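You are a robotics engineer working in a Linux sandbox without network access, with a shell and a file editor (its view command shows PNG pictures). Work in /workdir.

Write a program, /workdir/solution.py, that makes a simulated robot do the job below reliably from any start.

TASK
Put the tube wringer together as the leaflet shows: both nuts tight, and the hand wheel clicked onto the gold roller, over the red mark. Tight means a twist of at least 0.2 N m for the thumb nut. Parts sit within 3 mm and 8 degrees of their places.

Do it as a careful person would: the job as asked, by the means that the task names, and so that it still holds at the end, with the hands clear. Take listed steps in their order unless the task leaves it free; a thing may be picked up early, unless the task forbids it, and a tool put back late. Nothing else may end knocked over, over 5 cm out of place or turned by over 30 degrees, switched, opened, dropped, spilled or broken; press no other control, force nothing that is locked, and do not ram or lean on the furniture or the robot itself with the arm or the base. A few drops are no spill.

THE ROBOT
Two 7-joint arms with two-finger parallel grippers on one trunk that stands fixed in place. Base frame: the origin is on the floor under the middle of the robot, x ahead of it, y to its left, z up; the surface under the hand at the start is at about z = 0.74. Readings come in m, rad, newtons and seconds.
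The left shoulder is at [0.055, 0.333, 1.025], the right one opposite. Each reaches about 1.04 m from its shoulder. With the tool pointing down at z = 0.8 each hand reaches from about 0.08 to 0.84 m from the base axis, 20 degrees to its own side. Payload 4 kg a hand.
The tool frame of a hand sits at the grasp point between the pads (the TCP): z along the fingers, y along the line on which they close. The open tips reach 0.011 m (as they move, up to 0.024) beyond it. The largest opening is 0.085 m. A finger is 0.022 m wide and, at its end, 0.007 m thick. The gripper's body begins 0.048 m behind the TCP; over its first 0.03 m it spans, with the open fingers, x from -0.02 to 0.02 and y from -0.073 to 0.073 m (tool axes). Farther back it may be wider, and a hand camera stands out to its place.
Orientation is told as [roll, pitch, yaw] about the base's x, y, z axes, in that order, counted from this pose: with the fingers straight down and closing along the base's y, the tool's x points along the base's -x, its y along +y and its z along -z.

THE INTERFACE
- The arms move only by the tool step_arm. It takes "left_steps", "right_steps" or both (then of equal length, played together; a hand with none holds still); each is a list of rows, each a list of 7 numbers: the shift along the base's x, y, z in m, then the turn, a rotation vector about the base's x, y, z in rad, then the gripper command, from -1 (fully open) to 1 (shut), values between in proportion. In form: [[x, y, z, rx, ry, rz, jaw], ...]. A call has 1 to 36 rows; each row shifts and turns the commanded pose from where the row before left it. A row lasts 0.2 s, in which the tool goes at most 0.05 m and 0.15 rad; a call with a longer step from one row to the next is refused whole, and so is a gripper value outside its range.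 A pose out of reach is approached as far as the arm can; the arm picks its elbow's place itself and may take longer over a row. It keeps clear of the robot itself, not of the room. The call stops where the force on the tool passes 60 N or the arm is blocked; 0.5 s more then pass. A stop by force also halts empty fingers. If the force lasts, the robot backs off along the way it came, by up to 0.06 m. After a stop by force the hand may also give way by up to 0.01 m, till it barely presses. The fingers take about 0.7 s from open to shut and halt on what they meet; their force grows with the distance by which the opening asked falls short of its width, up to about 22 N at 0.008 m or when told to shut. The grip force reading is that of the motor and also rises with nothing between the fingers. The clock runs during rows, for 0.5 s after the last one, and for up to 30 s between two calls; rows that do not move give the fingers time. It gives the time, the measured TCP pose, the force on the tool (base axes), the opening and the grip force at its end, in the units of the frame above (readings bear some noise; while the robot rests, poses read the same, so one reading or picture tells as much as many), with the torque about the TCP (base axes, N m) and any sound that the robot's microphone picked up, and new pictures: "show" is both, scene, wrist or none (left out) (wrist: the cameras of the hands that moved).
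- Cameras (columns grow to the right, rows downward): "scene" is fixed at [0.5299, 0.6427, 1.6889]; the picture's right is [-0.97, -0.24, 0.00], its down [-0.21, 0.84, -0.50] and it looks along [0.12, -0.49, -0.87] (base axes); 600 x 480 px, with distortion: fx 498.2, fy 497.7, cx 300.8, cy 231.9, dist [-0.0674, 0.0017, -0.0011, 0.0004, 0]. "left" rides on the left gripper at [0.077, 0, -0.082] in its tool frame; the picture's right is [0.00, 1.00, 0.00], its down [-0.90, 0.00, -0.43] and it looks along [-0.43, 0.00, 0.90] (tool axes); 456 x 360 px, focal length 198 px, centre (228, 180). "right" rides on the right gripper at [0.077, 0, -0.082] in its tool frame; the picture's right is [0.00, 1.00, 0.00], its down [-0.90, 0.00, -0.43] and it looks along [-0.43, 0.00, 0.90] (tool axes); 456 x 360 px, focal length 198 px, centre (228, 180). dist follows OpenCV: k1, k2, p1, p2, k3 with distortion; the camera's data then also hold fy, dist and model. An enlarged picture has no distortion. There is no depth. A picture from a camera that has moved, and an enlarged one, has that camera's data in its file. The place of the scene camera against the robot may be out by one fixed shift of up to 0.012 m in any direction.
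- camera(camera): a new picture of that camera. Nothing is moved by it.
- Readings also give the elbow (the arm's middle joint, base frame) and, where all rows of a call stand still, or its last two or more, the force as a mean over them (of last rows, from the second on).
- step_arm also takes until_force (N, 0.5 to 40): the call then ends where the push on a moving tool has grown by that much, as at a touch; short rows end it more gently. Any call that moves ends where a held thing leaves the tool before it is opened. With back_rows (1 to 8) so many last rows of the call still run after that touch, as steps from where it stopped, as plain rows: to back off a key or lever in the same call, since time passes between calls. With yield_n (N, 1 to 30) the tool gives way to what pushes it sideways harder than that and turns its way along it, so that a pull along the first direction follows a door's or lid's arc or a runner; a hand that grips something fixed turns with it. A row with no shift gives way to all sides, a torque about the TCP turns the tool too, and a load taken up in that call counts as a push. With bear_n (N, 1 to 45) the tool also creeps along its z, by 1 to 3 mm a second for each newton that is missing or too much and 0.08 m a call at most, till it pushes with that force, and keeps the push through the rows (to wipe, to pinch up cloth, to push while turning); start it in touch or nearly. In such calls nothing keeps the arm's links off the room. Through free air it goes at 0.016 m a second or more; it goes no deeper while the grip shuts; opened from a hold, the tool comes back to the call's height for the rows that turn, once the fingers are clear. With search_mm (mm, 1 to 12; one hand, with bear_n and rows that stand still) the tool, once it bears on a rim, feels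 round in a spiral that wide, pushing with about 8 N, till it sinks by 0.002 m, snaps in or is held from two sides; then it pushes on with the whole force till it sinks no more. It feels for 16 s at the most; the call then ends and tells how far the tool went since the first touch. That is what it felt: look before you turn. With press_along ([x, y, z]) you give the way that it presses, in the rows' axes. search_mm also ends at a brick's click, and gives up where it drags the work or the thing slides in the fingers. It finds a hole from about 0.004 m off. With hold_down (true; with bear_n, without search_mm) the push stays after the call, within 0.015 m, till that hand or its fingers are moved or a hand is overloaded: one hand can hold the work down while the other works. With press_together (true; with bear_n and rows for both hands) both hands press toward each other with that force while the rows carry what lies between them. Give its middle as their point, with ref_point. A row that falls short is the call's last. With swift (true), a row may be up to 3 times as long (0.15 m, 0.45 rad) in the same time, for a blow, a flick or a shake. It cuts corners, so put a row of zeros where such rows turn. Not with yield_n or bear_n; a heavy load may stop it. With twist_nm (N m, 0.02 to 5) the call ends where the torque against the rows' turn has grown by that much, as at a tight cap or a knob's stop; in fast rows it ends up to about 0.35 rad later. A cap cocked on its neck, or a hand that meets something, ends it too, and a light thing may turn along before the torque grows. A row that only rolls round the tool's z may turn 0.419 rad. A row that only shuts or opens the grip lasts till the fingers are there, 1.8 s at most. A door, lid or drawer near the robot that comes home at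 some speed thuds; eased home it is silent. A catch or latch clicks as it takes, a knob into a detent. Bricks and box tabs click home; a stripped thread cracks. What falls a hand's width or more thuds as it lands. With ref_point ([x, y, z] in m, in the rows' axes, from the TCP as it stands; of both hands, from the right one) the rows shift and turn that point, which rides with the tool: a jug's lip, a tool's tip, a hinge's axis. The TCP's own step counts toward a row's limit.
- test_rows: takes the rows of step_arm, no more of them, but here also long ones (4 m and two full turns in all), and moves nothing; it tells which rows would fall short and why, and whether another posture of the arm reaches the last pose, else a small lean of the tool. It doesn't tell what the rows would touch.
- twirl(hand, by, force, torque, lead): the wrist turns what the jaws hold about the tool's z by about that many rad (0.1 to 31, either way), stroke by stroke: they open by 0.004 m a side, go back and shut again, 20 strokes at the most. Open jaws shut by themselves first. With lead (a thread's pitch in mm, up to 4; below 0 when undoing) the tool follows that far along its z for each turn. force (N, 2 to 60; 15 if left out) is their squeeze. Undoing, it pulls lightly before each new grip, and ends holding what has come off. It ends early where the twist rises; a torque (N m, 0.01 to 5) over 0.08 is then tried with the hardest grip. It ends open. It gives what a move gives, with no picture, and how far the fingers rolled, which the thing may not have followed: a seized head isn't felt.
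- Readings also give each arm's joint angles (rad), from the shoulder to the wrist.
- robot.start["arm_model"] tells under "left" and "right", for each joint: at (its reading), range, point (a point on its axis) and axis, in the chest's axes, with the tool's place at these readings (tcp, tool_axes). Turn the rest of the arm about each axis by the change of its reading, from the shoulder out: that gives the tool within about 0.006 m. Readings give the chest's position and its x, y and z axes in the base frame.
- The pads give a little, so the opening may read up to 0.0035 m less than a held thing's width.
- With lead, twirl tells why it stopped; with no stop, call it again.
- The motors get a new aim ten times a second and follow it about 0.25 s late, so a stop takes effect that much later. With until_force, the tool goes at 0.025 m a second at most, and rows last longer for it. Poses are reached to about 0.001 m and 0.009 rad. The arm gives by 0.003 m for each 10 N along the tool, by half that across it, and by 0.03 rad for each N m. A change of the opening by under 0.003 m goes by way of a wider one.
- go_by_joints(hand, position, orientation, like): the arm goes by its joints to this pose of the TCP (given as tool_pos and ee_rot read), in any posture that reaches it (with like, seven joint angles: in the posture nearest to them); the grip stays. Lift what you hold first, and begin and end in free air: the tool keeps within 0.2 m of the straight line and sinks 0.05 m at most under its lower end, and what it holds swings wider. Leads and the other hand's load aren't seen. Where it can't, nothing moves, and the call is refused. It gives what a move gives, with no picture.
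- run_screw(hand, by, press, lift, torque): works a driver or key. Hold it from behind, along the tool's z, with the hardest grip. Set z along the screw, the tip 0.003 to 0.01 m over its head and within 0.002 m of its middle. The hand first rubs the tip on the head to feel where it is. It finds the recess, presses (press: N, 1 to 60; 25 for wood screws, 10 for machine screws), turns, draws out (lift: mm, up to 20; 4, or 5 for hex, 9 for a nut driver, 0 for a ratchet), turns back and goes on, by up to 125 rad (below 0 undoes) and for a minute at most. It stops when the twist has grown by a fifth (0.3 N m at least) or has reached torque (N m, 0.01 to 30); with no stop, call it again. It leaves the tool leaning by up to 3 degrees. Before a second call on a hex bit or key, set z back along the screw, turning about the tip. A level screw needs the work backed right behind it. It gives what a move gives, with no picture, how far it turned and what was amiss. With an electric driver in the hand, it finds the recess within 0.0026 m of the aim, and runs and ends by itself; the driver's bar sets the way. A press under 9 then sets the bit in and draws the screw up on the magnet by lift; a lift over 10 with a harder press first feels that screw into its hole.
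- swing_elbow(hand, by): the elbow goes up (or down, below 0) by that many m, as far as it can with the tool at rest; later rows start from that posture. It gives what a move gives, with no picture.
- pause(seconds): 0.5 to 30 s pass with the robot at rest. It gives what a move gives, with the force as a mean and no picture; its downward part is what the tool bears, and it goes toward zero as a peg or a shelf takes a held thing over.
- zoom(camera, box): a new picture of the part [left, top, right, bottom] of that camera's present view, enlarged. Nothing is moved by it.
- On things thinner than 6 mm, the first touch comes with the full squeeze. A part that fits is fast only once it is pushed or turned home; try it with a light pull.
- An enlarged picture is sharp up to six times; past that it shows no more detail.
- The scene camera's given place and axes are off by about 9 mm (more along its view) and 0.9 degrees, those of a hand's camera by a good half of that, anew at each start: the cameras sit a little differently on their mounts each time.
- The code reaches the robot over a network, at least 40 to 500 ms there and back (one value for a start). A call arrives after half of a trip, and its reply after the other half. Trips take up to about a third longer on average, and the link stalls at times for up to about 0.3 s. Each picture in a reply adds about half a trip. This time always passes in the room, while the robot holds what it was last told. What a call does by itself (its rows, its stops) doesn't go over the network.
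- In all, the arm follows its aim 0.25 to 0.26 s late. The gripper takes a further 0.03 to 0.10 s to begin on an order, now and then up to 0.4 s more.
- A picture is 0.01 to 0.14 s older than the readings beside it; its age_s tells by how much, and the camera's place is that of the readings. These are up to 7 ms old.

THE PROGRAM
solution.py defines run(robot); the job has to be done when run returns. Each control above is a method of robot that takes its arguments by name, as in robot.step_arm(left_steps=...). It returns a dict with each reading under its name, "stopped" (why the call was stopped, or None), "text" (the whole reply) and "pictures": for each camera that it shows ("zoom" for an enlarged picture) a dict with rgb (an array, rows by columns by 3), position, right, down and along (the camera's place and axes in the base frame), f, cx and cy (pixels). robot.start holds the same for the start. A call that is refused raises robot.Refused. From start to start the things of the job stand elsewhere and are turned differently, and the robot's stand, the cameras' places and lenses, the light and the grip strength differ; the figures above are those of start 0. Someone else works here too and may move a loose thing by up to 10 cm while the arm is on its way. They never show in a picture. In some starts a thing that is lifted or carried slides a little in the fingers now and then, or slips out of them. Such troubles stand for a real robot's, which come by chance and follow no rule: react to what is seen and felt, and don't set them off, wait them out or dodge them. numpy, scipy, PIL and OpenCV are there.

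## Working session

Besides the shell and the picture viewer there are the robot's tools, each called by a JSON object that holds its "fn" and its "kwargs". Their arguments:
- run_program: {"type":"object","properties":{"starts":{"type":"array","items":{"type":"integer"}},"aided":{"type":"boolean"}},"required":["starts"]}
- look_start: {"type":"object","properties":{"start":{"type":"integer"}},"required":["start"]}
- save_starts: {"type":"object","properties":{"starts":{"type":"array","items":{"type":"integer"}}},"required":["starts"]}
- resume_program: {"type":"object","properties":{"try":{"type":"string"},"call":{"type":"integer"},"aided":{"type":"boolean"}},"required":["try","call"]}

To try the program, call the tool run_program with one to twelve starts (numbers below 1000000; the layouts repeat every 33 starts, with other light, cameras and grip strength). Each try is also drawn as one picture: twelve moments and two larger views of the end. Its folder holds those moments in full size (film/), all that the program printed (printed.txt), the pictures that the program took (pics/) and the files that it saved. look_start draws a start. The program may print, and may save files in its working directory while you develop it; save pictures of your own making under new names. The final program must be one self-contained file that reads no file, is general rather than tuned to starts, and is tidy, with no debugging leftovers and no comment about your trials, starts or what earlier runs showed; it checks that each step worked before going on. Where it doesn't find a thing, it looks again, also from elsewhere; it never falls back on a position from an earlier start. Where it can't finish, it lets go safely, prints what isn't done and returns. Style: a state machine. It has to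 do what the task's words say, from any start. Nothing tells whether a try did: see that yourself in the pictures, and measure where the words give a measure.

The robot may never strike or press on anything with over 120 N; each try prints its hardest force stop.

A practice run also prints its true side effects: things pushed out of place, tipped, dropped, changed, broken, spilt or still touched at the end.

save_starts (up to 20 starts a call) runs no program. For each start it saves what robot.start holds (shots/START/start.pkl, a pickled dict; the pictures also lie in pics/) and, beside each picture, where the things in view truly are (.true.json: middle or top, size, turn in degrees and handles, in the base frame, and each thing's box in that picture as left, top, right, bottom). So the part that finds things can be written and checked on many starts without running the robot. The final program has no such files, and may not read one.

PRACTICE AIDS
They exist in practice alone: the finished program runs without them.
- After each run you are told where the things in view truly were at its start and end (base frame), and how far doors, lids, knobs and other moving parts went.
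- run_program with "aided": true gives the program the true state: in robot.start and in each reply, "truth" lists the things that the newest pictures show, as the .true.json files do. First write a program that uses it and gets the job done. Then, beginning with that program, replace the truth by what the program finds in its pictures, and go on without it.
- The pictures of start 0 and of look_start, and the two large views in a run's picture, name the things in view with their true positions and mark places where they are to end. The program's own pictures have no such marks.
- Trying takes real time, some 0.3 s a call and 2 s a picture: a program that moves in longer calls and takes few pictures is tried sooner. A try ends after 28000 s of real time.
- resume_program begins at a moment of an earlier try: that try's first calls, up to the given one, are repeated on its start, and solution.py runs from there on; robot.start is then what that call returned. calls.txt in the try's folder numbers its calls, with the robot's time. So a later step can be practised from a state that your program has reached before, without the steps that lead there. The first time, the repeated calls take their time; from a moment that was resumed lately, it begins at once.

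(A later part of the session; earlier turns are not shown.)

```bash
cd /workdir && ls runs | tail -30 && cat src/96_retest.py && tail -80 runs/018_start69/dev.txt | cut -c1-420
```

```text
015_start38
015_start39
015_start40
015_start41
015_start42
015_start43
015_start44
015_start45
015_start46
016_start36
016_start47
016_start48
016_start49
016_start50
016_start51
016_start52
016_start74
017_start0
018_start66
018_start69
018_start71
018_start73
018_start75
018_start78
018_start80
018_start81
018_start82
018_start83
018_start84
018_start85

# dev: after the job, tries each nut again with 0.2 N m
HOLDS = []
_ph = Job.press_home
def press_home(self):
    if self.step.kind is THUMB_NUT: HOLDS.append((self.arm, self.arm.pose))
    return _ph(self)
Job.press_home = press_home
_fin = Job.finish
def finish(self):
    for arm, T in HOLDS if not self.step else ():
        self.use(arm); arm.opening = 0.04; self.travel(shifted(T, 0.03 * Z)); arm.feel(T, 5)
        arm.call("twirl", hand=arm.side, by=1.5, force=15, torque=0.21, lead=1.0)
        print('retest', re.sub(r'\s+', ' ', ' '.join(x for x in arm.text.split('\n') if not x.startswith(('left_', 'right_', 'chest', 'time'))))[:170])
        arm.grip(0.04); arm.move(shifted(arm.pose, 0.04 * Z))
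    _fin(self)
Job.finish = finish
    fit#28 NUT s=0.83 (0.4961,0.0257,0.8707,79.9) d=[-0.32 -0.1   0.15] [ 0.23 -0.74  0.  ] 
    fit#28 NUT s=0.83 (0.4962,0.0260,0.8711,79.9) d=[ 0.01 -0.1   0.51] [ 0.2  -1.43 -0.  ] 
     > 346s F [ 0.4  0.1 -0.8] T [0.0, 0.08, -0.01] w 0.025 (0.4970,0.0263,0.8796,80.4) stopped in row 7 (left hand): TOUCH
    feel [ 0.19 -0.23 12.25] -> [0.11 0.22 7.15] F [ 0.4  0.1 -0.8]
[37] insert t=346 cpu=0.2 
     > 382s F [ 0.3 -0.1 -0.5] T [-0.02, -0.02, -0.01] w 0.0377 (0.4970,0.0262,0.8783,-76.1) fingers rolled: 9.006 | strokes: 4
    feel [ 0.28  0.34 -0.49] -> [-0.02  0.44  0.31] F [ 0.2 -0.2  0.4]
     > 418s F [ 0.8 -0.1 -0.2] T [0.0, 0.01, 0.02] w 0.0379 (0.4969,0.0263,0.8784,128.2) fingers rolled: 9.006 | strokes: 4
    feel [0.16 0.24 0.88] -> [ 0.16  0.24 -0.62] F [ 0.2  0.1 -0.8]
     > 464s F [ 0.9 -0.4  0.3] T [-0.03, -0.02, 0.0] w 0.0384 (0.4970,0.0263,0.8757,152.2) fingers rolled: 9.006 | strokes: 4
    feel [ 0.31  0.16 -0.46] -> [-0.69  0.46  0.14] F [-0.4  0.5 -0.3]
     > 510s F [ 0.  -0.3 -0.1] T [-0.01, 0.0, 0.0] w 0.038 (0.4970,0.0266,0.8752,176.5) fingers rolled: 9.006 | strokes: 4
    feel [0.22 0.39 0.44] -> [-0.08  0.29  0.34] F [-0.1  0.8 -0.5]
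     > 548s F [ 0.8 -0.2 -0.4] T [-0.02, -0.01, 0.01] w 0.0384 (0.4970,0.0271,0.8751,-86.6) fingers rolled: 3.386 | strokes: 5 | stopped: the twist at the wrist rose to the torque asked for
    feel [0.27 1.03 1.28] -> [-0.53  0.13  0.08] F [-1.1  0.2  0.2]
     > 578s F [ 0.6 -0.2  0.8] T [-0.02, 0.02, -0.01] w 0.0381 (0.4970,0.0242,0.8716,-87.9) fingers rolled: 2.845 | strokes: 4 | stopped: the twist at the wrist rose to the torque asked for
[38] tighten t=578 cpu=0.1 
     > 586s F [0.  0.8 0.5] T [-0.02, 0.01, -0.03] w 0.0 (0.4980,0.0252,0.8844,-87.9) stopped in row 12 (left hand): TOUCH
    feel [ 0.4 -0.9 25.3] -> [1. 1. 9.] F [0.  0.8 0.5]
[39] press_home t=587 cpu=0.1 
[40] choose t=587 cpu=4.0 thumb nut/0 1.00 (0.6433,-0.0758,0.7470,-0.0) left cost 0.29 lean 0/0 spot None
    view#29 true [([0.497, 0.026, 0.853], -158.0), ([0.643, -0.075, 0.747], -51.0)]
    spot#30 0 0.94 (0.6432,-0.0751,0.7470,-0.0); 0 0.84 (0.6399,-0.0739,0.7550,-0.0)
[41] approach t=597 cpu=0.5 
    feel [-0.41 -1.05 26.47] -> [ 0.09 -0.85 -0.73] F [-0.8  0.3 -0.7]
    feel [  -0.6   108.12 -105.5 ] -> [  0.1  108.52 -85.1 ] F [ 0.3 -0.1 -0.4]
[42] pick t=607 cpu=0.0 w 0.0257 q [ 0.51  1.3  -0.5   0.47  0.49  1.42  1.88]
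[43] carry_over t=611 cpu=0.0 w 0.0257 q [ 0.54  0.92 -0.42  0.98  0.35  1.31  0.84]
    view#31 true [([0.497, 0.026, 0.853], -158.0), ([0.534, -0.075, 0.872], -1.0)]
    fit#31 NUT s=0.77 (0.5343,-0.0752,0.8714,80.1) d=[0.1  0.08 0.2 ] [-0.21  0.66  0.  ] 
    fit#31 NUT s=0.77 (0.5342,-0.0757,0.8721,80.1) d=[-0.48  0.05  0.86] [-0.23  1.54  0.  ] 
     > 615s F [ 0.  -0.5 -0.7] T [0.01, -0.05, 0.01] w 0.0257 (0.5348,-0.0764,0.8800,-100.0) stopped in row 7 (left hand): TOUCH
    feel [-0.19 -0.31 12.51] -> [-0.26 -0.34  7.4 ] F [ 0.  -0.5 -0.7]
[44] insert t=615 cpu=0.2 
     > 660s F [-0.2  0.6 -0.9] T [0.05, 0.04, -0.04] w 0.0391 (0.5350,-0.0767,0.8789,-75.0) fingers rolled: 9.006 | strokes: 5
    feel [-0.13 -0.11 -0.12] -> [ 0.07 -0.21 -1.52] F [-0.4 -0.7  0.1]
     > 706s F [-0.3  0.7  0.1] T [-0.05, 0.03, 0.0] w 0.0377 (0.5351,-0.0765,0.8763,-50.6) fingers rolled: 9.006 | strokes: 5
    feel [-0.06  0.18 -1.37] -> [-0.06  0.18  0.23] F [ 0.3 -0.1 -0.8]
     > 743s F [-0.6  0.3  0. ] T [-0.03, -0.01, -0.02] w 0.0381 (0.5348,-0.0766,0.8774,153.9) fingers rolled: 9.006 | strokes: 4
    feel [-0.38 -0.02  1.28] -> [-0.58  0.88 -0.02] F [0.3 0.4 0.2]
     > 789s F [-0.1 -0.4 -0.3] T [0.03, -0.01, 0.02] w 0.038 (0.5344,-0.0766,0.8757,177.7) fingers rolled: 9.006 | strokes: 4
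    feel [-0.7  -0.17  1.19] -> [-0.8   0.13 -0.91] F [ 0.3  0.  -0.5]
     > 817s F [-0.4 -0.3  0.8] T [-0.01, 0.02, -0.01] w 0.0381 (0.5349,-0.0760,0.8738,-99.6) fingers rolled: 2.74 | strokes: 3 | stopped: the twist at the wrist rose to the torque asked for
    feel [-0.04  0.4   0.04] -> [-0.74 -1.   -0.16] F [-0.1  0.1  0.6]
     > 864s F [-0.6 -0.2 -0.3] T [-0.01, 0.0, 0.0] w 0.0382 (0.5345,-0.0756,0.8744,-66.2) fingers rolled: 6.283 | strokes: 5 | stopped: the twist at the wrist rose to the torque asked for
[45] tighten t=864 cpu=0.1 
     > 872s F [0.2 0.5 1.9] T [-0.01, 0.0, -0.01] w 0.0 (0.5343,-0.0753,0.8845,-66.2) stopped in row 11 (left hand): TOUCH
    feel [-0.3 -0.1 23.4] -> [-0.2  0.3  9.3] F [0.2 0.5 1.9]
[46] press_home t=873 cpu=0.1 
    fit#32 FRAME s=0.78 (0.5163,-0.0252,0.7400,-90.1) d=[-0.04  0.33 -0.  ] [-0.   -0.   -0.27] [ 0.59 -4.47 -7.6   1.37  0.92 -4.39]
[47] calibrate t=897 cpu=0.9 
[47] choose t=897 cpu=1.6 hand wheel/0 0.82 (0.5366,-0.2226,0.7688,-89.6) right cost 1.36 lean 16/16 spot None
    view#36 true [([0.536, -0.222, 0.769], -180.0)]
    spot#37 0 0.77 (0.5369,-0.2223,0.7688,-88.6); 0 0.66 (0.5391,-0.2176,0.7608,-89.0); 0 0.50 (0.5370,-0.2008,0.7688,89.4); 0 0.47 (0.5385,-0.1957,0.7608,-94.7)
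[48] approach t=903 cpu=2.7 
    feel [ 0.61 -6.65 25.87] -> [-0.99  0.65 -0.23] F [ 0.9 -0.4 -0.5]
    feel [118.03  21.42  -6.6 ] -> [117.85  22.53  13.8 ] F [ 0.  -0.1  0.7]
[49] pick t=914 cpu=0.0 w 0.041 q [ 0.09  0.72  0.07  1.73 -0.49  0.75 -1.21]
[50] carry_over t=917 cpu=0.0 w 0.041 q [ 0.28  0.73  0.06  1.77 -0.54  0.65 -1.38]
    view#38 true [([0.516, -0.127, 0.775], 177.0)]
    fit#38 WHEEL s=0.60 (0.5161,-0.1268,0.7746,-90.0) d=[-0.25  0.06  0.68] [-0.    0.62  0.13] 
    fit#38 WHEEL s=0.61 (0.5161,-0.1270,0.7748,-90.0) d=[-0.08  0.05  0.81] [0.   1.11 0.16] 
    fit#38 WHEEL s=0.36 (0.5161,-0.1231,0.7746,90.1) d=[-2.3   0.   -0.07] [ 0.   -0.04  0.14] 
     > 924s F [-0.8 -1.3  0.4] T [-0.05, 0.01, 0.2] w 0.041 (0.5160,-0.1046,0.7882,-90.2) heard: snap | stopped in row 13 (right hand): TOUCH
    feel [16.97  0.46 -0.05] -> [-1.09 -0.16 -0.14] F [-0.8 -1.3  0.4]
[51] insert t=924 cpu=0.2 
     > 925s F [ 0.  -1.  -0.1] T [-0.01, 0.02, 0.09] w 0.0412 (0.5159,-0.1045,0.7882,-90.2) stopped in row 4 (right hand): TOUCH
    feel [-1.09 -0.16 -0.14] -> [-1.14 -0.28 -0.14] F [ 0.  -1.  -0.1]
[52] click_on t=925 cpu=0.0 
     > 934s F [ 1.1 -1.4  1.3] T [-0.04, 0.0, 0.0] w 0.0001 (0.5157,-0.1308,0.7877,-90.4) stopped in row 12 (right hand): TOUCH
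    feel [  1.13 -24.6    1.  ] -> [-0.17 -8.1  -0.5 ] F [ 1.1 -1.4  1.3]
[53] press_home t=936 cpu=0.1 
    feel [ 0.9 -0.9 28.1] -> [-1.1  0.8 -0.6] F [ 0.3  0.  -0.4]
     > 964s F [ 0.2 -0.1  0.1] T [0.0, 0.01, -0.01] w 0.038 (0.4970,0.0248,0.8715,-88.5) fingers rolled: 0.017 | strokes: 2 | stopped: the twist at the wrist rose to the torque asked for
retest fingers rolled: 0.017 strokes: 2 stopped: the twist at the wrist rose to the torque asked for
    feel [ 1.2 -0.1 30.2] -> [-0.5 -0.8 -0.5] F [0.1 0.6 0.3]
     > 988s F [ 1.   0.4 -0.7] T [-0.01, -0.03, 0.01] w 0.0387 (0.5341,-0.0766,0.8742,-162.0) fingers rolled: 1.501 | strokes: 3
retest fingers rolled: 1.501 strokes: 3
The tube wringer is assembled.
[54] finish t=999 cpu=0.0 
```

```bash
cd /workdir && for d in runs/018_start* runs/015_start*; do echo "$d: $(grep -E 'fingers rolled|tighten t=' $d/dev.txt | grep -v '^retest' | sed -E 's/.*fingers rolled: ([-0-9.]+) \| strokes: ([0-9]+)( \| stopped: (.*))?.*/\1\/\2\3/; s/ \| stopped: the twist at the wrist rose to the torque asked for/T/; s/.*tighten t=.*/||/' | tr '\n' ' ')"; done
```

```text
runs/018_start66: 9.006/4 9.006/5 9.006/5 9.006/4 2.025/3T 0.017/2T || 9.006/4 9.006/4 9.006/4 9.006/4 2.129/3T 0.384/2T || 0.017/2T 0.0/2T 
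runs/018_start69: 9.006/4 9.006/4 9.006/4 9.006/4 3.386/5T 2.845/4T || 9.006/5 9.006/5 9.006/4 9.006/4 2.74/3T 6.283/5T || 0.017/2T 1.501/3 
runs/018_start71: 9.006/5 9.006/5 9.006/5 9.006/4 2.409/3T 0.017/2T || 9.006/5 9.006/5 9.006/4 9.006/4 1.92/3T 0.96/2T || 0.017/2T 0.0/2T 
runs/018_start73: 9.006/4 9.006/4 9.006/4 9.006/4 1.763/4T 0.0/2T || 9.006/4 9.006/4 9.006/4 9.006/4 1.92/4T 0.035/2T || 0.017/2T 0.0/2T 
runs/018_start75: 9.006/4 9.006/5 9.006/5 9.006/4 1.728/3T 0.384/2T || 9.006/4 9.006/4 9.006/4 9.006/4 1.71/3T 0.017/2T || 0.017/2T 0.0/2T 
runs/018_start78: 9.006/4 9.006/5 9.006/4 9.006/4 2.461/3T 0.017/2T || 9.006/5 9.006/4 9.006/4 9.006/4 2.601/3T 0.017/2T || 0.017/2T 0.017/2T 
runs/018_start80: 9.006/5 9.006/5 9.006/4 9.006/4 2.409/3T 0.017/2T || 9.006/4 9.006/4 9.006/4 9.006/4 1.798/4T 0.017/2T || 0.017/2T 0.0/2T 
runs/018_start81: 9.006/4 9.006/5 9.006/5 9.006/4 1.623/3T 0.035/2T || 9.006/4 9.006/4 9.006/5 9.006/5 1.868/3T 0.384/2T || 0.0/2T 0.035/2T 
runs/018_start82: 9.006/4 9.006/5 9.006/5 9.006/4 2.199/3T 1.78/3T || 9.006/4 9.006/4 9.006/4 9.006/4 2.059/4T 0.017/2T || 0.0/2T 0.017/2T 
runs/018_start83: 9.006/4 9.006/5 9.006/4 9.006/4 2.129/3T 1.885/4T || 9.006/5 9.006/4 9.006/4 9.006/4 2.094/3T 9.006/6 9.006/7 0.192/2T 3.159/5T || 0.0/2T 0.017/2T 
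runs/018_start84: 9.006/4 9.006/5 9.006/5 9.006/5 1.972/3T 0.367/2T || 9.006/4 9.006/5 9.006/5 9.006/4 1.658/3T 0.384/2T || 0.0/2T 0.0/2T 
runs/018_start85: 9.006/5 9.006/5 9.006/4 9.006/4 2.304/4T 0.017/2T || 9.006/4 9.006/4 9.006/5 9.006/5 2.356/4T 0.0/2T || 0.0/2T 0.017/2T 
runs/015_start34: 9.006/4 9.006/4 9.006/4 9.006/4 1.536/3T 0.017/2T || 9.006/5 9.006/5 9.006/4 9.006/4 2.077/3T 0.017/2T || 
runs/015_start35: 9.006/4 9.006/5 9.006/4 9.006/4 2.566/3T 0.017/2T || 9.006/5 9.006/5 9.006/4 9.006/4 2.199/3T 0.017/2T || 
runs/015_start37: 9.006/4 9.006/5 9.006/4 9.006/4 1.815/3T 0.384/2T || 9.006/4 9.006/5 9.006/4 9.006/4 2.077/3T 0.384/2T || 
runs/015_start38: 9.006/4 9.006/5 9.006/5 9.006/4 2.182/3T 0.017/2T || 9.006/4 9.006/5 9.006/5 9.006/4 1.728/3T 0.017/2T || 
runs/015_start39: 9.006/5 9.006/4 9.006/4 9.006/4 2.059/3T 0.384/2T || 9.006/4 9.006/4 9.006/5 9.006/5 2.478/3T 3.822/6T || 
runs/015_start40: 9.006/4 9.006/4 9.006/4 9.006/4 2.426/4T 5.725/7T || 9.006/4 9.006/5 9.006/5 9.006/4 2.513/3T 1.257/4T || 
runs/015_start41: 9.006/4 9.006/5 9.006/4 9.006/4 1.641/3T 0.0/2T || 9.006/4 9.006/5 9.006/5 9.006/4 2.653/3T 0.035/2T || 
runs/015_start42: 9.006/5 9.006/5 9.006/4 9.006/4 2.077/3T 0.367/2T || 9.006/4 9.006/4 9.006/4 9.006/4 1.693/3T 0.384/2T || 
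runs/015_start43: 9.006/4 9.006/5 9.006/4 9.006/4 3.595/5T 9.006/6 3.142/6T 0.017/2T || 9.006/5 9.006/5 9.006/5 9.006/4 2.409/3T 5.812/9 9.006/8 3.229/8T 3.7/7T || 
runs/015_start44: 9.006/4 9.006/5 9.006/4 9.006/4 1.641/3T 0.384/2T || 9.006/4 9.006/5 9.006/5 9.006/4 2.129/4T 0.017/2T || 
runs/015_start45: 9.006/4 9.006/5 9.006/4 9.006/4 2.112/3T 0.017/2T || 9.006/4 9.006/4 9.006/4 9.006/4 2.251/4T 0.035/2T || 
runs/015_start46: 9.006/5 9.006/5 9.006/4 9.006/4 1.641/3T 0.017/2T || 9.006/5 9.006/5 9.006/5 9.006/4 2.077/3T 0.262/2T || 
```

```bash
cd /workdir && cat src/40_arm.py && sed -n 350,385p src/60_job.py
```

```text
# ---------------------------------------------------------------- an arm

DOWN = np.diag([-1.0, 1.0, -1.0])
LENS = pose((0.0768, 0, -0.081), np.array([[0, -0.9026, -0.4305], [1, 0, 0], [0, -0.4305, 0.9026]]))
FULL_OPENING = 0.085
UPPER_ARM, FOREARM, HAND = 0.4208, 0.3143, 0.3095
FARTHEST_WRIST = 0.727
WRIST_MARGIN = 0.55


class Trouble(Exception):
    """A step did not go as meant."""


def tool_rotation(yaw, lean=np.zeros(3)):
    return turn(lean) @ turn(Z * yaw) @ DOWN


def yaw_and_lean(T):
    lean = unit(np.cross(-Z, T[:3, 2])) * np.arccos(np.clip(-T[2, 2], -1, 1))
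    return yaw_of(turn(-lean) @ T[:3, :3] @ DOWN), lean


class Arm:
    def __init__(self, robot, side):
        self.robot, self.side = robot, side
        model, chest = robot.start["arm_model"][side], np.array(robot.start["chest position"])
        self.shoulder = chest + np.r_[model["point"][0][:2], model["point"][1][2]]
        self.hand_sign = np.sign(np.dot(model["axis"][6], model["tool_axes"][2]))
        picture = robot.start["pictures"][side]
        self.picture_size, self.focal = np.array(picture["rgb"].shape[1::-1]), picture["f"]
        self.camera, self.offsets = Camera(), []
        self.frame = None
        self.opening = FULL_OPENING
        self.load = None         # the width of what the fingers hold
        self.clicks = 0
        self.read(robot.start)

    # readings

    def read(self, reply):
        def value(name):
            return np.array(reply[f"{self.side}_{name}"], float)

        self.pose = pose(value("tool_pos"), Rotation.from_euler("xyz", value("ee_rot")).as_matrix() @ DOWN)
        self.width, self.joints = float(value("width")), value("joint angles")
        self.force, self.text, self.stopped = value("ft_force"), reply["text"], reply["stopped"]
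        self.clicks += bool(re.search("heard:.*(snap|click)", self.text))

    def call(self, control, **arguments):
        try:
            self.read(getattr(self.robot, control)(**arguments))
        except self.robot.Refused as refusal:
            raise Trouble(f"{control} was refused: {refusal}") from refusal
        if self.load is not None and self.width < self.load - 5 * MM:
            self.load = None
            raise Trouble("the part left the fingers")

    # reach

    def to_wrist(self, T):
        return T[:3, 3] - HAND * T[:3, 2] - self.shoulder

    def bearing(self, T):
        return np.arctan2(*self.to_wrist(T)[1::-1])

    def forearm(self, T):
        """Its direction with the elbow up."""
        out = self.to_wrist(T)
        far = np.linalg.norm(out)
        droop = np.arccos(np.clip((far ** 2 + FOREARM ** 2 - UPPER_ARM ** 2) / (2 * far * FOREARM), -1, 1))
        return turn(unit(np.cross(Z, out)) * droop) @ unit(out)

    def hinge(self, T):
        """The axis about which the wrist bends, and how far the forearm is rolled for that."""
        hinge, level = unit(np.cross(self.forearm(T), T[:3, 2])), unit(np.cross(Z, self.to_wrist(T)))
        return np.copysign(1, hinge @ level) * hinge, np.arccos(min(abs(hinge @ level), 1))

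    def winding(self, T):
        """How far the hand is turned from the wrist's stop, between 0 and a full turn."""
        x, y, _ = self.hinge(T)[0] @ T[:3, :3]
        return np.arctan2(-x, y) % (2 * np.pi)

    def stretch(self, T):
        """Above 0 where the wrist is too far away, too near the trunk or too sharply bent."""
        far = np.linalg.norm(self.to_wrist(T))
        if far > FARTHEST_WRIST:
            return far - FARTHEST_WRIST
        bend = np.arccos(np.clip(self.forearm(T) @ T[:3, 2], -1, 1))
        x, y, _ = self.to_wrist(T)
        to_chest = np.hypot(x, max(abs(y + self.shoulder[1]) - abs(self.shoulder[1]), 0))
        return max(far - FARTHEST_WRIST, 0.28 - far, 0.17 - to_chest, 0.1 * (bend - 1.93))

    def strain(self, T):
        """How awkward a pose is for this arm; infinite where it can't take it."""
        stretch = self.stretch(T)
        spare = np.pi - abs(self.winding(T) - np.pi) if stretch < 0 else 0
        if spare < WRIST_MARGIN:
            return np.inf
        return (np.linalg.norm(yaw_and_lean(T)[1]) + 8 * max(stretch + 0.025, 0) + 0.6 * max(1.1 - spare, 0)
                + max(self.hinge(T)[1] - 0.7, 0))

    def leaned(self, T, pivot=None, least=0.0):
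        """The pose, leaned about a point toward the shoulder as far as it takes to reach it."""
        pivot = T[:3, 3] if pivot is None else pivot
        axis = unit(np.cross(pivot - self.shoulder, Z))
        for angle in np.arange(least, 0.9, 0.02):
            tilted = pose(pivot, turn(axis * angle)) @ shifted(T, -pivot)
            if self.stretch(tilted) < -0.005:
                break
        return tilted

    # moves

    def jaw(self):
        return float(1 - 2 * np.clip(self.opening, 0, FULL_OPENING) / FULL_OPENING)

    def step(self, rows, **options):
        self.call("step_arm", **{f"{self.side}_steps": [[*map(float, row), self.jaw()] for row in rows]}, **options)

    def poses_through(self, goals, stride):
        """A way through these poses that turns the hand the way round that the wrist allows."""
        poses = [self.pose]
        yaw, lean = yaw_and_lean(self.pose)
        wound = self.bearing(self.pose) + np.pi - self.hand_sign * self.joints[6]
        yaw = wound + wrap(yaw - wound)
        for goal in goals:
            goal_yaw, goal_lean = yaw_and_lean(goal)
            change = wrap(goal_yaw - yaw)
            if abs(change) > 0.1:
                wound = self.bearing(goal) + self.winding(goal)
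                change = wound + wrap(goal_yaw - wound) - yaw
            here, shift = poses[-1][:3, 3], (goal - poses[-1])[:3, 3]
            n = 1 + int(max(np.linalg.norm(shift) / stride, np.hypot(change, np.linalg.norm(goal_lean - lean)) / 0.125))
            poses += [pose(here + shift * k, tool_rotation(yaw + change * k, lean + (goal_lean - lean) * k))
                      for k in np.arange(1, n + 1) / n]
            yaw, lean = yaw + change, goal_lean
        return poses

    def rows_through(self, goals, stride):
        poses = self.poses_through(goals, stride)
        return [np.r_[(b - a)[:3, 3], turn_vector(b[:3, :3] @ a[:3, :3].T)] for a, b in zip(poses, poses[1:])]

    def miss(self, goal):
        return distance_between(self.pose, goal)

    def is_pressing(self):
        return np.linalg.norm(self.force) > 4

    def move(self, *goals, stride=0.04):
        rows = self.rows_through(goals, stride)
        for first in range(0, len(rows), 36):
            self.step(rows[first:first + 36])
            if self.stopped or "out of reach" in self.text:
                break
        if self.stopped:
            raise Trouble(f"the arm was stopped: {self.stopped}")
        if self.miss(goals[-1]) > 8 * MM:
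            raise Trouble("the arm fell short")

    def settle(self, goal, tolerance):
        for _ in range(6):
            if self.miss(goal) < tolerance or self.is_pressing():
                return
            self.move(goal, stride=0.01)

    def feel(self, goal, force, stride=2 * MM, **options):
        """Moves toward a pose till something pushes back; tells whether something did."""
        self.step(self.rows_through([goal], max(stride, self.miss(goal) / 34)), until_force=force, **options)
        return bool(self.stopped)

    def grip(self, opening):
        self.opening, self.load = opening, None
        self.step([np.zeros(6)])

    def park(self):
        """Up and to its own side, with the elbow high and the wrist in the middle of its range."""
        out = np.sign(self.shoulder[1])
        spot = self.shoulder + [0.33, 0.14 * out, 0.06]
        if self.pose[2, 3] < spot[2] - 0.1:
            with contextlib.suppress(Trouble):
                self.move(self.leaned(shifted(self.pose, Z * (spot[2] - 0.08 - self.pose[2, 3]))))
        if self.pose[2, 3] < spot[2] - 0.14:
            self.move(pose(spot, tool_rotation(np.pi)), stride=0.02)
        self.call("go_by_joints", hand=self.side, position=spot.tolist(), orientation=[0, 0, float(np.pi)],
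                  like=[-0.4 * out * self.hand_sign, 0.2, 0, 1.6, 0, 1.3, 0])

    # pictures

    def look(self, points=None, screens=()):
        """A view from this hand's camera, enlarged to hold these points."""
        if points is None:
            picture = self.robot.camera(camera=self.side)["pictures"][self.side]
        else:
            picture = self.robot.zoom(camera=self.side, box=self.box_around(points))["pictures"]["zoom"]
        view = View(picture, self.camera, screens)
        self.offsets.append((self.pose @ LENS)[:3, 3] - view.given[:3, 3])
        if self.frame is None:
            self.camera.shift = np.median(self.offsets, axis=0)
        view.tool = shifted(view.given, self.camera.shift) @ inverse(LENS)
        view.screens.append((gripper_shape(self.width), view.tool))
        return view

    def box_around(self, points):
        size = self.picture_size
        q = carry(inverse(self.pose @ LENS @ twist(self.camera.mount)), points)
        uv = np.clip(size / 2 + self.focal * q[:, :2] / np.maximum(q[:, 2:], 0.02), 0, size)
        half = size / 2 * np.clip((np.ptp(uv, axis=0) / size).max(), 1 / 6, 1)
        middle = np.clip((uv.min(axis=0) + uv.max(axis=0)) / 2, half, size - half)
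        return [int(round(v)) for v in (*(middle - half), *(middle + half))]

    def viewpoint(self, target, distance, yaw, lean):
        """A pose from which the camera sees the target in the part of its picture that the fingers leave free."""
        sight = np.array([-np.sin(0.15), 0, np.cos(0.15)])
        R = tool_rotation(yaw)
        return self.leaned(pose(target - R @ (sight * distance + LENS[:3, 3]), R), target, lean)
                moves = [move for move in (self.plan(picks, spot) for spot in spots) if move.arm]
                costs = [self.onward_cost(move.spot) for move in moves]
                moves = [replace(move, cost=move.cost + cost) for move, cost in zip(moves, costs) if cost < limit - 0.5]
                if moves:
                    return cheapest(moves)
        return Move()

    def choose(self):
        """Decides which part is taken for the next step of the leaflet, and how it gets to its place."""
        kind, options = self.step.kind, []
        for self.part in [part for part in self.loose if part.kind is kind]:
            options.append((self.plan(self.picks(self.part, 0)), self.part))
        if not options:
            raise Trouble(f"no {kind.name} was seen")
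        for self.move, self.part in sorted(options, key=lambda option: (not option[1].perched, option[0].cost)):
            if self.move.cost > 2.0 + self.part.fallen:
                relay = self.plan_relay(self.part, self.move.cost)
                self.move = relay if relay.arm else self.move
            if self.move.arm:
                self.use(self.move.arm)
                return self.approach
            self.mistaken.append(self.part)
        raise Trouble(f"no way to take the {kind.name} to its place")

    # ------------------------------------------------------------ picking

    def approach(self):
        """Looks at the part from one side, then from close over it, to make sure where it lies now."""
        arm, part, move = self.arm, self.part, self.move
        kind, views = part.kind, []
        self.aim = move.start @ move.tool
        arm.opening = move.opening
        over = backed(self.aim, APPROACH)
        aside = min((self.lifted(shifted(over, 0.08 * s * over[:3, 1])) for s in SIDES),
                    key=lambda T: arm.strain(T) + 15 * self.crowding(T) + 0.5 * arm.miss(T))
        for T in aside, over:
```

```bash
cd /workdir && cat src/50_kinds.py src/25_models.py && ls runs/018_start69 && tail -30 runs/018_start69/printed.txt | cut -c1-400
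```

```text
# ---------------------------------------------------------------- the parts, and how each is held

STAND = Shape([Box((-60, 60), (-40, 40), (0, 8))])
STAND_HEIGHT = 8 * MM


def spins(axis, degrees):
    return [pose(rotation=turn(axis * np.radians(angle))) for angle in degrees]


def grasps(width, contact, leans, *floors, across=Y, down=-Z):
    """Poses of the tool on a part, as (opening, pose), with the pads over the contact (mm).

    Each floor (normal, level) is a plane in the part's axes that no corner of the pads may pass.
    """
    found = []
    for lean, side in itertools.product(np.radians(leans), SIDES):
        R = turn(across * lean) @ np.column_stack([np.cross(side * across, down), side * across, down])
        tip = np.array(contact) + 9 * R[:, 2]
        for normal, level in floors:
            tip = tip + normal * max(level - tip @ normal + 11 * abs(R[:, 0] @ normal), 0)
        found.append((width * MM, pose(tip * MM - R[:, 2] * tip_depth(width * MM), R)))
    return found


@dataclass(eq=False)
class Rest:
    """A way in which a part can lie on the table."""
    tipped: np.ndarray       # the turn from its usual way, a rotation vector in degrees
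    height: float            # of its origin, mm
    period: float            # the least turn about the vertical that leaves it looking much the same, degrees
    turns: list              # turns that make no difference to its use
    grasps: dict             # by the way of lying that they lead to; 0 is the usual one
    two_ended: bool = False  # half a turn changes its look only a little
    credit: float = 0        # added to its score, where many of its edges are faint

    def at(self, x, y, level, yaw):
        return flat_pose(x, y, TABLE + level + self.height * MM, yaw) @ pose(rotation=turn(np.radians(self.tipped)))

    def nearest(self, T, other):
        """The equivalent of a pose that is turned most like another."""
        return max((T @ S for S in self.turns), key=lambda option: np.sum(option[:3, :3] * other[:3, :3]))


@dataclass(eq=False)
class Kind:
    name: str
    shape: Shape
    tint: Callable
    spin: np.ndarray         # the axis about which it is round, or zeros
    rests: list              # the usual one first
    on_stand: bool = False


ZERO = np.zeros(3)
AS_IS = [pose()]
ROLLS = spins(X, range(-42, 43, 7))
HALF_TURNS = spins(Z, (0, 180))
QUARTER_TURNS = spins(Z, range(0, 360, 90))
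ROUND_X, ROUND_Z = spins(X, range(0, 360, 15)), spins(Z, range(0, 360, 10))
LEANS, TIPPING = range(-36, 37, 6), range(35, 56, 5)
ROLLER_GRASPS = {0: [grasp for x in (0, -20, 20) for grasp in grasps(25.4, X * x, (0,), (Z, -7))]}

GOLD_ROLLER = Kind("gold roller", GOLD, yellowness, X, on_stand=True, rests=[
    Rest(ZERO, 12.9, 180, ROLLS, ROLLER_GRASPS, two_ended=True)])
SILVER_ROLLER = Kind("silver roller", SILVER, greyness, X, on_stand=True, rests=[
    Rest(ZERO, 12.9, 180, [a @ b for a in HALF_TURNS for b in ROLLS], ROLLER_GRASPS)])
PRESSURE_BLOCK = Kind("pressure block", BLOCK, blackness, ZERO, [
    Rest(ZERO, 15, 90, QUARTER_TURNS, {0: grasps(14, (0, 0, 9.5), LEANS, (Z, 2.5))}),
    Rest(-90 * Y, 7, 360, AS_IS, {
        0: grasps(14, (0, 0, 3), TIPPING, (X, -5), (Z, -13)),
        1: grasps(14, ZERO, LEANS, (X, -5), down=-X) + grasps(29.8, ZERO, LEANS, (X, -5), across=Z, down=-X)})])
WRINGER_BRIDGE = Kind("bridge", BRIDGE, blackness, ZERO, [
    Rest(ZERO, 0, 180, HALF_TURNS, {
        0: grasps(13.5, (0, 0, 18), LEANS, (Z, 11)) + grasps(35.5, (0, 0, 18), LEANS, (Z, 11), across=X)}),
    Rest(-90 * X, 27, 360, AS_IS, {0: grasps(35.5, (0, 0, 18), TIPPING, (Z, 11), across=X)})])
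THUMB_NUT = Kind("thumb nut", NUT, yellowness, Z, [
    Rest(ZERO, 7, 0, ROUND_Z, {0: grasps(24.6, (0, 0, 2), (0, 3, 6, 9, 14, 20, 26, 32, 38), (Z, -4.5))}),
    Rest(-90 * Y, 12.4, 180, AS_IS, two_ended=True, credit=0.06, grasps={
        0: grasps(24.6, (0, 0, 2), TIPPING, (X, -10), (Z, -6.5)),
        1: grasps(24.6, (0, 0, 2), LEANS, (X, -10), down=-X) + grasps(14, ZERO, LEANS, (X, -10), across=Z, down=-X)}),
    Rest(180 * Y, 7, 0, ROUND_Z, credit=0.1, grasps={
        1: grasps(24.6, (0, 0, 2), (122, 126, 130), (X, -12), (-Z, -5.5)),
        2: grasps(24.6, (0, 0, 2), LEANS, (-Z, -5), down=Z)})])
HAND_WHEEL = Kind("hand wheel", WHEEL, redness, X, on_stand=True, rests=[
    Rest(ZERO, 20.8, 180, ROLLS, {0: grasps(41, (-2, 0, 0), range(16, 49, 8), (Z, -13))}, two_ended=True),
    Rest(-90 * Y, 11, 0, ROUND_X, {0: grasps(41, (-3, 0, 0), TIPPING, (X, -9), (Z, -19))}),
    Rest(90 * Y, 10.7, 0, ROUND_X, {0: grasps(41, (-3, 0, 0), np.negative(TIPPING), (-X, -8.5), (Z, -19))})])
KINDS = (GOLD_ROLLER, SILVER_ROLLER, PRESSURE_BLOCK, WRINGER_BRIDGE, THUMB_NUT, HAND_WHEEL)


@dataclass(eq=False)
class Step:
    kind: Kind
    place: tuple             # of the part's origin in the frame's axes, mm
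    travel: tuple            # from its place back to where it first meets the frame, mm
    short: float = 0         # how far from its place it stops when merely pushed, mm

    @property
    def seat(self):
        return pose(np.array(self.place) * MM)


STEPS = (
    Step(GOLD_ROLLER, (0, 0, 35.4), (0, 0, 60)),
    Step(SILVER_ROLLER, (0, 0, 61.4), (0, 0, 34)),
    *(Step(PRESSURE_BLOCK, (POST_X * s, 0, 81.4), (0, 0, 15.6)) for s in SIDES),
    Step(WRINGER_BRIDGE, (0, 0, 96.5), (0, 0, 19.5)),
    *(Step(THUMB_NUT, (POST_X * s, STUD_Y * s, 112.5), (0, 0, 10.5), 6.6) for s in SIDES),
    Step(HAND_WHEEL, (79, 0, 35.4), (15, 0, 0)),
)


@dataclass(eq=False)
class Part:
    kind: Kind
    rest: Rest
    pose: np.ndarray
    score: float = 1.0

    @property
    def fallen(self):
        return self.rest is not self.kind.rests[0]

    @property
    def level(self):
        """The height above the table of what it lies on."""
        return self.pose[2, 3] - TABLE - self.rest.height * MM

    @property
    def perched(self):
        return self.level > 2 * STAND_HEIGHT

    def gap_to(self, other):
        """From this part's middle to the other's surface."""
        return other.kind.shape.distance(carry(inverse(other.pose), self.pose[:3, 3]))

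    def could_lie_among(self, things):
        """Whether it is none of these things and sinks into none and, if perched, rests on one."""
        own = self.kind.shape
        between = [(shape, inverse(T) @ self.pose) for shape, T in things]
        if any(shape is own and np.linalg.norm(T[:3, 3]) < 0.008 for shape, T in between):
            return False
        gap = min(shape.distance(carry(T, own.points)).min() for shape, T in between)
        back = min(own.distance(carry(inverse(T), shape.points)).min() for shape, T in between)
        return gap > -0.004 and (not self.perched or min(gap, back) < 0.004)


@functools.lru_cache(maxsize=None)
def hand_spheres(opening):
    """Spheres (centres, radii) in the tool's axes that cover the hand, with room to spare on all but the pads."""
    gap, tip = opening / 2 / MM, tip_depth(opening) / MM
    spheres = [(80, 0, -98, 23)] + [(57, y, -153, 23) for y in (-33, -11, 11, 33)]                      # cameras
    spheres += [(-47, y, z, 11) for y in (-10, 0, 10) for z in (-91, -103, -115)]                       # socket
    spheres += [(0, 0, z, 44) for z in range(-145, -330, -25)]                                          # wrist
    spheres += [(28 * np.cos(a), 28 * np.sin(a), -113, 13) for a in np.radians(range(0, 360, 24))]
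    spheres += [(0, y, z, 20) for y in (-26, -9, 9, 26) for z in (-66, -85)]                            # palm
    for s in SIDES:
        links = (14, (gap + 7, tip - 44), (13, -79)), (7, (gap + 25, tip - 52), (56 + 0.2 * gap, -64 - 0.55 * gap))
        spheres += [(t * x, s * y, z, 10) for x, a, b in links for y, z in np.linspace(a, b, 6) for t in SIDES]
        spheres += [(0, s * (gap + 16), tip - 51, 14)]
        spheres += [(x, s * (gap + y), tip - z, 0) for x in np.linspace(-11, 11, 6)                     # finger
                    for z in (0, 4, 8, 14, 21, 28, 35) for y in np.linspace(0, 7 if z < 8 else 12.5, 3)]
    spheres = np.array(spheres) * MM
    return spheres[:, :3], spheres[:, 3]


def clearance(tool, opening, obstacles):
    centres, radii = hand_spheres(round(opening, 3))
    centres = carry(tool, centres)
    gap = (centres[:, 2] - TABLE - radii).min()
    for shape, T in obstacles:
        local = carry(inverse(T), centres)
        near = np.linalg.norm(local, axis=1) < shape.reach + radii + 0.015
        if near.any():
            gap = min(gap, (shape.distance(local[near]) - radii[near]).min())
    return gap


def backed(tool, distance):
    return shifted(tool, -distance * tool[:3, 2])


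def first_touch(tool, out, shape, T):
    """The pose at which the shut finger tips, coming in to this one from the given side, meet a shape."""
    tips = np.array(list(itertools.product(range(-11, 12), (-7, -3.5, 0, 3.5, 7), (0, -5, -10)))) * MM
    poses = [shifted(tool, out * distance) for distance in np.arange(0.05, 0, -0.2 * MM)]
    gaps = np.array([shape.distance(carry(inverse(T) @ at, tips + Z * tip_depth(0))).min() for at in poses])
    return poses[np.argmax(gaps < 0)]


# ---------------------------------------------------------------- the wringer and the gripper
# The frame's axes: x along the rollers toward the red mark, z up from the table.

SIDES = (-1, 1)
POST_X, STUD_Y = 51, 19


def rectangle(x, y, z):
    ring = [(x[0], y[0], z), (x[1], y[0], z), (x[1], y[1], z), (x[0], y[1], z)]
    return list(zip(ring, ring[1:] + ring[:1]))


def frame_shape():
    solids, circles = [Box((-99.6, 99.6), (-44.7, 44.7), (0, 8))], []
    for s in SIDES:
        post, stud = (40.1 * s, 61.9 * s), (POST_X * s, STUD_Y * s, 0)
        solids.append(Box(post, (-26.85, 26.85), (8, 30.4)))
        for t in SIDES:
            solids += [Box(post, (7.7 * t, 26.85 * t), (30.4, 82)), Box(post, (5.6 * t, 7.7 * t), (30.4, 80))]
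            circles.append(((86 * s, 33 * t, 10.8), Z, 3.3))
        solids += [Rod(Z, (82, 96.5), 6.05, stud, rims=(1,)), Rod(Z, (96.5, 115), 2.85, stud, rims=(1,))]
    return Shape(solids, circles, rectangle((70, 98), (-12.2, 12.2), 8.2), cell=3.5)


def roller_shape(long_end):
    collar = [Rod(X, (64.5, 68), 7.9)] if long_end > 70 else []
    return Shape([Rod(X, (-38.6, 38.6), 12.7), Rod(X, (-60.3, long_end), 4.95), *collar])


FRAME = frame_shape()
GOLD = roller_shape(82.3)
SILVER = roller_shape(60.3)
BLOCK = Shape([Box((-7, 7), (-7, 7), (10.3, 14.8)), Box((-7, 7), (-7, 7), (-12.9, 10.3)),
               Box((-5, 5), (-5, 5), (-15, -13), drawn=False)], lines=rectangle((-7, 7), (-7, 7), 10.3), cell=1.0)
BRIDGE = Shape([Box((-64, 64), (-27, 27), (0, 9)), Box((-17.7, 17.7), (-6.6, 6.6), (9, 25))],
               circles=[((POST_X * s, STUD_Y * s, 9), Z, 3.7) for s in SIDES])
NUT = Shape([Rod(Z, (-2.2, 7), 12.25), Rod(Z, (-7, -2.2), 6.3)], circles=[((0, 0, 7), Z, 3.25), ((0, 0, -7), Z, 3.9)],
            cell=1.0)
WHEEL = Shape([Rod(X, (-11, 5), 20.5), Rod(X, (5, 10.7), 18, rims=(1,))], circles=[((-11, 0, 0), X, 5.5)], cell=1.5)


def greenness(r, g, b):
    return 12 * np.clip((g - r) / (g + r + 20), -0.03, 0.1)


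def redness(r, g, b):
    return 4 * (r - g) / (r + g + 20)


def yellowness(r, g, b):
    return 1.5 * np.log(np.maximum(np.minimum(r, g) - b, 0) + 15)


def greyness(r, g, b):
    return -np.log(np.maximum(r - b, 0) + 15)


def blackness(r, g, b):
    return 0.5 * (greyness(r, g, b) - np.log(r + 15))


def tip_depth(width):
    """How far the finger tips reach beyond the TCP at this opening."""
    return np.sqrt(0.0572 ** 2 - (width / 2 - 0.005) ** 2) - 0.0323


def gripper_shape(width):
    gap, tip = width / 2 / MM, tip_depth(width) / MM
    solids = [Box((-20, 20), (-58 - 0.36 * gap, 58 + 0.36 * gap), (-78, -48), drawn=False)]
    for s in SIDES:
        solids += [Box((-11, 11), (s * gap, s * (gap + 7.2)), (tip - 38, tip), drawn=False),
                   Box((-19.5, 19.5), (s * gap * 0.8, s * (gap + 30)), (-48, min(tip - 40, -17)), drawn=False)]
    return Shape(solids)
calls.txt
dev.txt
film
film.png
log.pkl
pics
printed.txt
solution.py
states.pkl
[53] retest fingers rolled: 0.017 strokes: 2 stopped: the twist at the wrist rose to the torque asked for
[53] retest fingers rolled: 1.501 strokes: 3
[54] The tube wringer is assembled.
```

```bash
cd /workdir && cat src/90_dev.py && cat base.py
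```

```text
# ================================================================ DEV
import pickle, time, re, builtins
np.set_printoptions(precision=2, suppress=True, linewidth=220)
LOG = []; JOB = []; LINES = []
def say(*a): LINES.append(' '.join(str(x) for x in a))
PRINTED = []
def print(*a, **k):
    say(*a); PRINTED.append(a)
    if len(PRINTED) < 7 or not str(a[0]).startswith('Trouble'): builtins.print(f"[{len(SAVED) - 1}]", *a, **k)
def _short(T): return f"({T[0,3]:.4f},{T[1,3]:.4f},{T[2,3]:.4f},{np.degrees(yaw_of(T) if abs(T[2,0]) < 0.7 else np.arctan2(T[1,2], T[0,2])):.1f})"
def _part(p): return f"{p.kind.name}/{p.kind.rests.index(p.rest)} {p.score:.2f} {_short(p.pose)}"
_read = Arm.read
def read(self, reply):
    _read(self, reply); self.time = reply['time']
    extra = ' | '.join(x for x in reply['text'].split('\n') if not x.startswith(('left_', 'right_', 'chest', 'time')) and ('allow a turn' not in x or 'short' in x or 'reach' in x))
    extra = re.sub(r'the force on the tool changed by as much.*?tool got', 'TOUCH', extra)
    if extra: say('     >', f"{reply['time']:.0f}s", 'F', self.force, 'T', reply[self.side + '_wrist_torque'], 'w', self.width, _short(self.pose), extra[:420])
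Arm.read = read
_look = Arm.look
def look(self, points=None, screens=()):
    v = _look(self, points, screens); j = JOB[0]; truth = self.robot.last.get('truth')
    LOG.append(dict(state=j.now, rgb=v.rgb, given=v.given, f=v.f, centre=v.centre, side=self.side, tool=v.tool, width=self.width, reading=self.pose, truth=truth,
                    mount=self.camera.mount.copy(), shift=self.camera.shift.copy(), frame=j.frame, done=[STEPS.index(s) for s in j.done], fits=[]))
    v.index = len(LOG) - 1
    if truth and j.now not in ('calibrate', 'find_frame') and j.part:
        t = [(t['centre'], t['yaw']) for t in truth if j.step.kind.name in t['name']]
        if t and t != getattr(j, 'last_truth', None): say(f'    view#{v.index} true', t)
        j.last_truth = t
    return v
Arm.look = look
_refine = refine
SHAPES = dict(FRAME=FRAME, GOLD=GOLD, SILVER=SILVER, BLOCK=BLOCK, BRIDGE=BRIDGE, NUT=NUT, WHEEL=WHEEL)
def refine(views, shape, T, spread, blur=2 * MM, calibrate=False):
    T2, s = _refine(views, shape, T, spread, blur, calibrate)
    name = next((k for k, v in SHAPES.items() if v is shape), 'other')
    for v in views:
        if hasattr(v, 'index'): LOG[v.index]['fits'].append((name, T, T2, s)); LOG[v.index]['mount'] = v.camera.mount.copy(); LOG[v.index]['shift'] = v.camera.shift.copy()
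    if JOB[0].now not in ('survey', 'approach', 'find_frame', 'search_frame'):
        d = inverse(T) @ T2
        say(f"    fit#{getattr(views[0], 'index', '')} {name} s={s:.2f} {_short(T2)} d={d[:3,3]*1000} {np.degrees(turn_vector(d[:3,:3]))}", views[0].camera.mount * 1000 if calibrate else '')
    return T2, s
_spot = spot_parts
def spot_parts(views, *a, **k):
    r = _spot(views, *a, **k)
    if JOB[0].now != 'survey': say(f'    spot#{views[0].index}', '; '.join(_part(p).split('/')[1] for p in sorted(r, key=lambda p: -p.score)[:4]))
    return r
_feel = Arm.feel
def feel(self, goal, force, stride=2 * MM, **o):
    j = JOB[0]
    def where():
        if self.load is None or j.move.spot is not None: return (self.pose - goal)[:3, 3] * 1000
        return self.frame[:3, :3].T @ (self.pose @ j.in_hand - j.seat)[:3, 3] * 1000
    a = where(); r = _feel(self, goal, force, stride, **o)
    say('    feel', a, '->', where(), 'F', self.force)
    return r
Arm.feel = feel
_move = Arm.move
def move(self, *goals, **k):
    try:
        return _move(self, *goals, **k)
    except Trouble as t:
        if 'short' in str(t) or 'stopped' in str(t): say('    MOVE FAILED', self.side, [(_short(g), f'{self.stretch(g):.3f}', f'{self.winding(g):.2f}') for g in goals], 'q', self.joints, '|', self.text.replace('\n', ' | '))
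        raise
Arm.move = move
def _wrap(name):
    f = getattr(Job, name)
    def g(self, *a, **k):
        old = getattr(self, 'now', ''); self.now = name; t = time.process_time()
        if not old: SAVED.append((self.robot.n, name, _enc(self, set())))
        number = len(SAVED) - 1
        try:
            return f(self, *a, **k)
        finally:
            info = ''
            if name in ('survey', 'search_frame'): info = '; '.join(_part(p) for p in self.loose)
            if name == 'choose' and self.step and self.move.arm: m = self.move; info = f"{_part(self.part)} {m.arm.side} cost {m.cost:.2f} lean {np.degrees(np.linalg.norm(yaw_and_lean(m.start @ m.tool)[1])):.0f}/{np.degrees(np.linalg.norm(yaw_and_lean(m.goal @ m.tool)[1])):.0f} spot {m.spot and _part(m.spot)}"
            if name in ('pick', 'carry_over'): a_ = self.arm or self.arms[1]; info = f"w {a_.width} q {a_.joints}"
            say(f"[{number}] {name} t={max(a.time for a in self.arms):.0f} cpu={time.process_time()-t:.1f} {info}"); self.now = old
    setattr(Job, name, g)
for _n in 'start find_frame calibrate survey choose approach pick set_down carry_over insert tighten click_on press_home put_back search_frame recover finish'.split():
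    if hasattr(Job, _n): _wrap(_n)
import io, base64, zlib, traceback
class Proxy:
    def __init__(self, robot): self._r, self.start, self.Refused, self.n = robot, robot.start, robot.Refused, 0
    def __getattr__(self, name):
        f = getattr(self._r, name)
        def g(**k):
            r = f(**k); self.n += 1; self.last = r
            return r
        return g
def _objects():
    return [*KINDS, *STEPS, *SHAPES.values(), *(r for k in KINDS for r in k.rests)]
CLASSES = dict(Job=Job, Arm=Arm, Camera=Camera, Part=Part, Move=Move)
def _enc(o, memo):
    for k, x in enumerate(_objects()):
        if o is x: return ('@obj', k)
    if isinstance(o, Proxy): return ('@robot',)
    if type(o).__name__ in CLASSES:
        if id(o) in memo: return ('@ref', id(o))
        memo.add(id(o)); return ('@new', id(o), type(o).__name__, {k: _enc(v, memo) for k, v in o.__dict__.items()})
    if isinstance(o, list): return [_enc(x, memo) for x in o]
    if isinstance(o, tuple): return ('@tuple', [_enc(x, memo) for x in o])
    if isinstance(o, np.ndarray): return ('@arr', o.tolist())
    if isinstance(o, np.generic): return o.item()
    if isinstance(o, (int, float, str, bool, type(None))): return o
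    return None
def _dec(o, robot, memo):
    if isinstance(o, list): return [_dec(x, robot, memo) for x in o]
    if not isinstance(o, tuple): return o
    if o[0] == '@obj': return _objects()[o[1]]
    if o[0] == '@robot': return robot
    if o[0] == '@ref': return memo[o[1]]
    if o[0] == '@arr': return np.array(o[1])
    if o[0] == '@tuple': return tuple(_dec(x, robot, memo) for x in o[1])
    x = memo[o[1]] = object.__new__(CLASSES[o[2]])
    for k, v in o[3].items(): setattr(x, k, _dec(v, robot, memo))
    return x
SAVED = []; RESUME = None
def run(robot):
    robot = Proxy(robot)
    if RESUME is None:
        j = Job(robot)
    else:
        n, name, state = pickle.loads(zlib.decompress(base64.b64decode(RESUME)))
        j = _dec(state, robot, {}); robot.n = n; j.start = getattr(j, name)
        for k, v in DEFAULTS.items(): j.__dict__.setdefault(k, v)
    JOB.append(j); j.now = ''
    try:
        j.run()
    except Exception:
        print(traceback.format_exc())
    finally:
        for l in LOG: l['rgb'] = cv2.imencode('.png', l['rgb'])[1]
        pickle.dump(LOG, open('log.pkl', 'wb')); pickle.dump(SAVED, open('states.pkl', 'wb')); open('dev.txt', 'w').write('\n'.join(LINES) + '\n')
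DEFAULTS = {}
import glob,pickle,time,json,sys
for f in sorted(glob.glob('/workdir/src/[1-8]*.py')): exec(compile(open(f).read(),f,'exec'))
from mm import *
np.set_printoptions(precision=4,suppress=True,linewidth=200)
def draw(v,items,scale=1,g=0.6):
    im=cv2.resize(gam(v.rgb,g),None,fx=scale,fy=scale,interpolation=cv2.INTER_CUBIC)
    for sh,T,*c in items:
        P,_=sh.outline(carry(inverse(T),v.eye)); P=carry(T,P); P=P[v.shows(P)]
        for p in v.project(P): cv2.circle(im,(int((p[0]+.5)*scale),int((p[1]+.5)*scale)),int(scale>=2),c[0] if c else (255,0,255),-1)
    return im
def truth(s):
    T={}
    for c in ('scene','left','right'):
        for t in json.load(open(f'/workdir/shots/{s}/pics/000_{c}.true.json'))['things']: T[(t['name'],tuple(t['centre']))]=t
    return list(T.values())
SHAPES = dict(FRAME=FRAME, GOLD=GOLD, SILVER=SILVER, BLOCK=BLOCK, BRIDGE=BRIDGE, NUT=NUT, WHEEL=WHEEL)
def rundir(run):
    r,_,s=str(run).partition(':')
    return glob.glob(f'/workdir/runs/{int(r):03d}_start'+(s or '*'))[0]
def load(run):
    d=rundir(run)
    return pickle.load(open(d+'/log.pkl','rb'))
def mkview(l,assembly=True):
    R=l['given'][:3,:3]; cam=Camera(); cam.mount=l['mount'].copy(); cam.shift=l['shift'].copy()
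    v=View(dict(rgb=cv2.imdecode(l['rgb'],1),f=l['f'],cx=l['centre'][0]+.5,cy=l['centre'][1]+.5,right=R[:,0],down=R[:,1],along=R[:,2],position=l['given'][:3,3]),cam)
    v.tool=l['tool']; v.screens=[(gripper_shape(l['width']),l['tool'])]
    if assembly and l['frame'] is not None and l['state'] not in('calibrate','find_frame'): v.screens+=[(FRAME,l['frame'])]+[(STEPS[k].kind.shape,l['frame']@STEPS[k].seat) for k in l['done']]
    return v

def true_parts(s):
    T=truth(s); out=[]
    yaw = np.radians(next(t['yaw'] for t in T if t['name'] == 'silver roller') - 97.6)
    for t in T:
        k = next((k for k in KINDS if k.name in t['name']), None)
        if k is None: continue
        P = flat_pose(*t['centre'], yaw if k.on_stand else np.radians(t['yaw']))
        if k is GOLD_ROLLER: P = P @ pose((-0.011, 0, 0))
        if k is WRINGER_BRIDGE: P[2, 3] = TABLE
        out.append(Part(k,k.rests[0],P,1))
    return out

class _R:
    pass
def state(run,index):
    """Decoded Job of a saved state."""
    S=pickle.load(open(rundir(run)+'/states.pkl','rb'))
    n,name,o=S[index]
    objs=[*KINDS,*STEPS,*SHAPES.values(),*(r for k in KINDS for r in k.rests)]; CL=dict(Job=Job,Arm=Arm,Camera=Camera,Part=Part,Move=Move); memo={}
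    def dec(o):
        if isinstance(o,list): return [dec(x) for x in o]
        if not isinstance(o,tuple): return o
        if o[0]=='@obj': return objs[o[1]]
        if o[0]=='@robot': return None
        if o[0]=='@ref': return memo[o[1]]
        if o[0]=='@arr': return np.array(o[1])
        if o[0]=='@tuple': return tuple(dec(x) for x in o[1])
        x=memo[o[1]]=object.__new__(CL[o[2]])
        for k,v in o[3].items(): setattr(x,k,dec(v))
        return x
    j=dec(o); j._n,j._name=n,name
    return j
```

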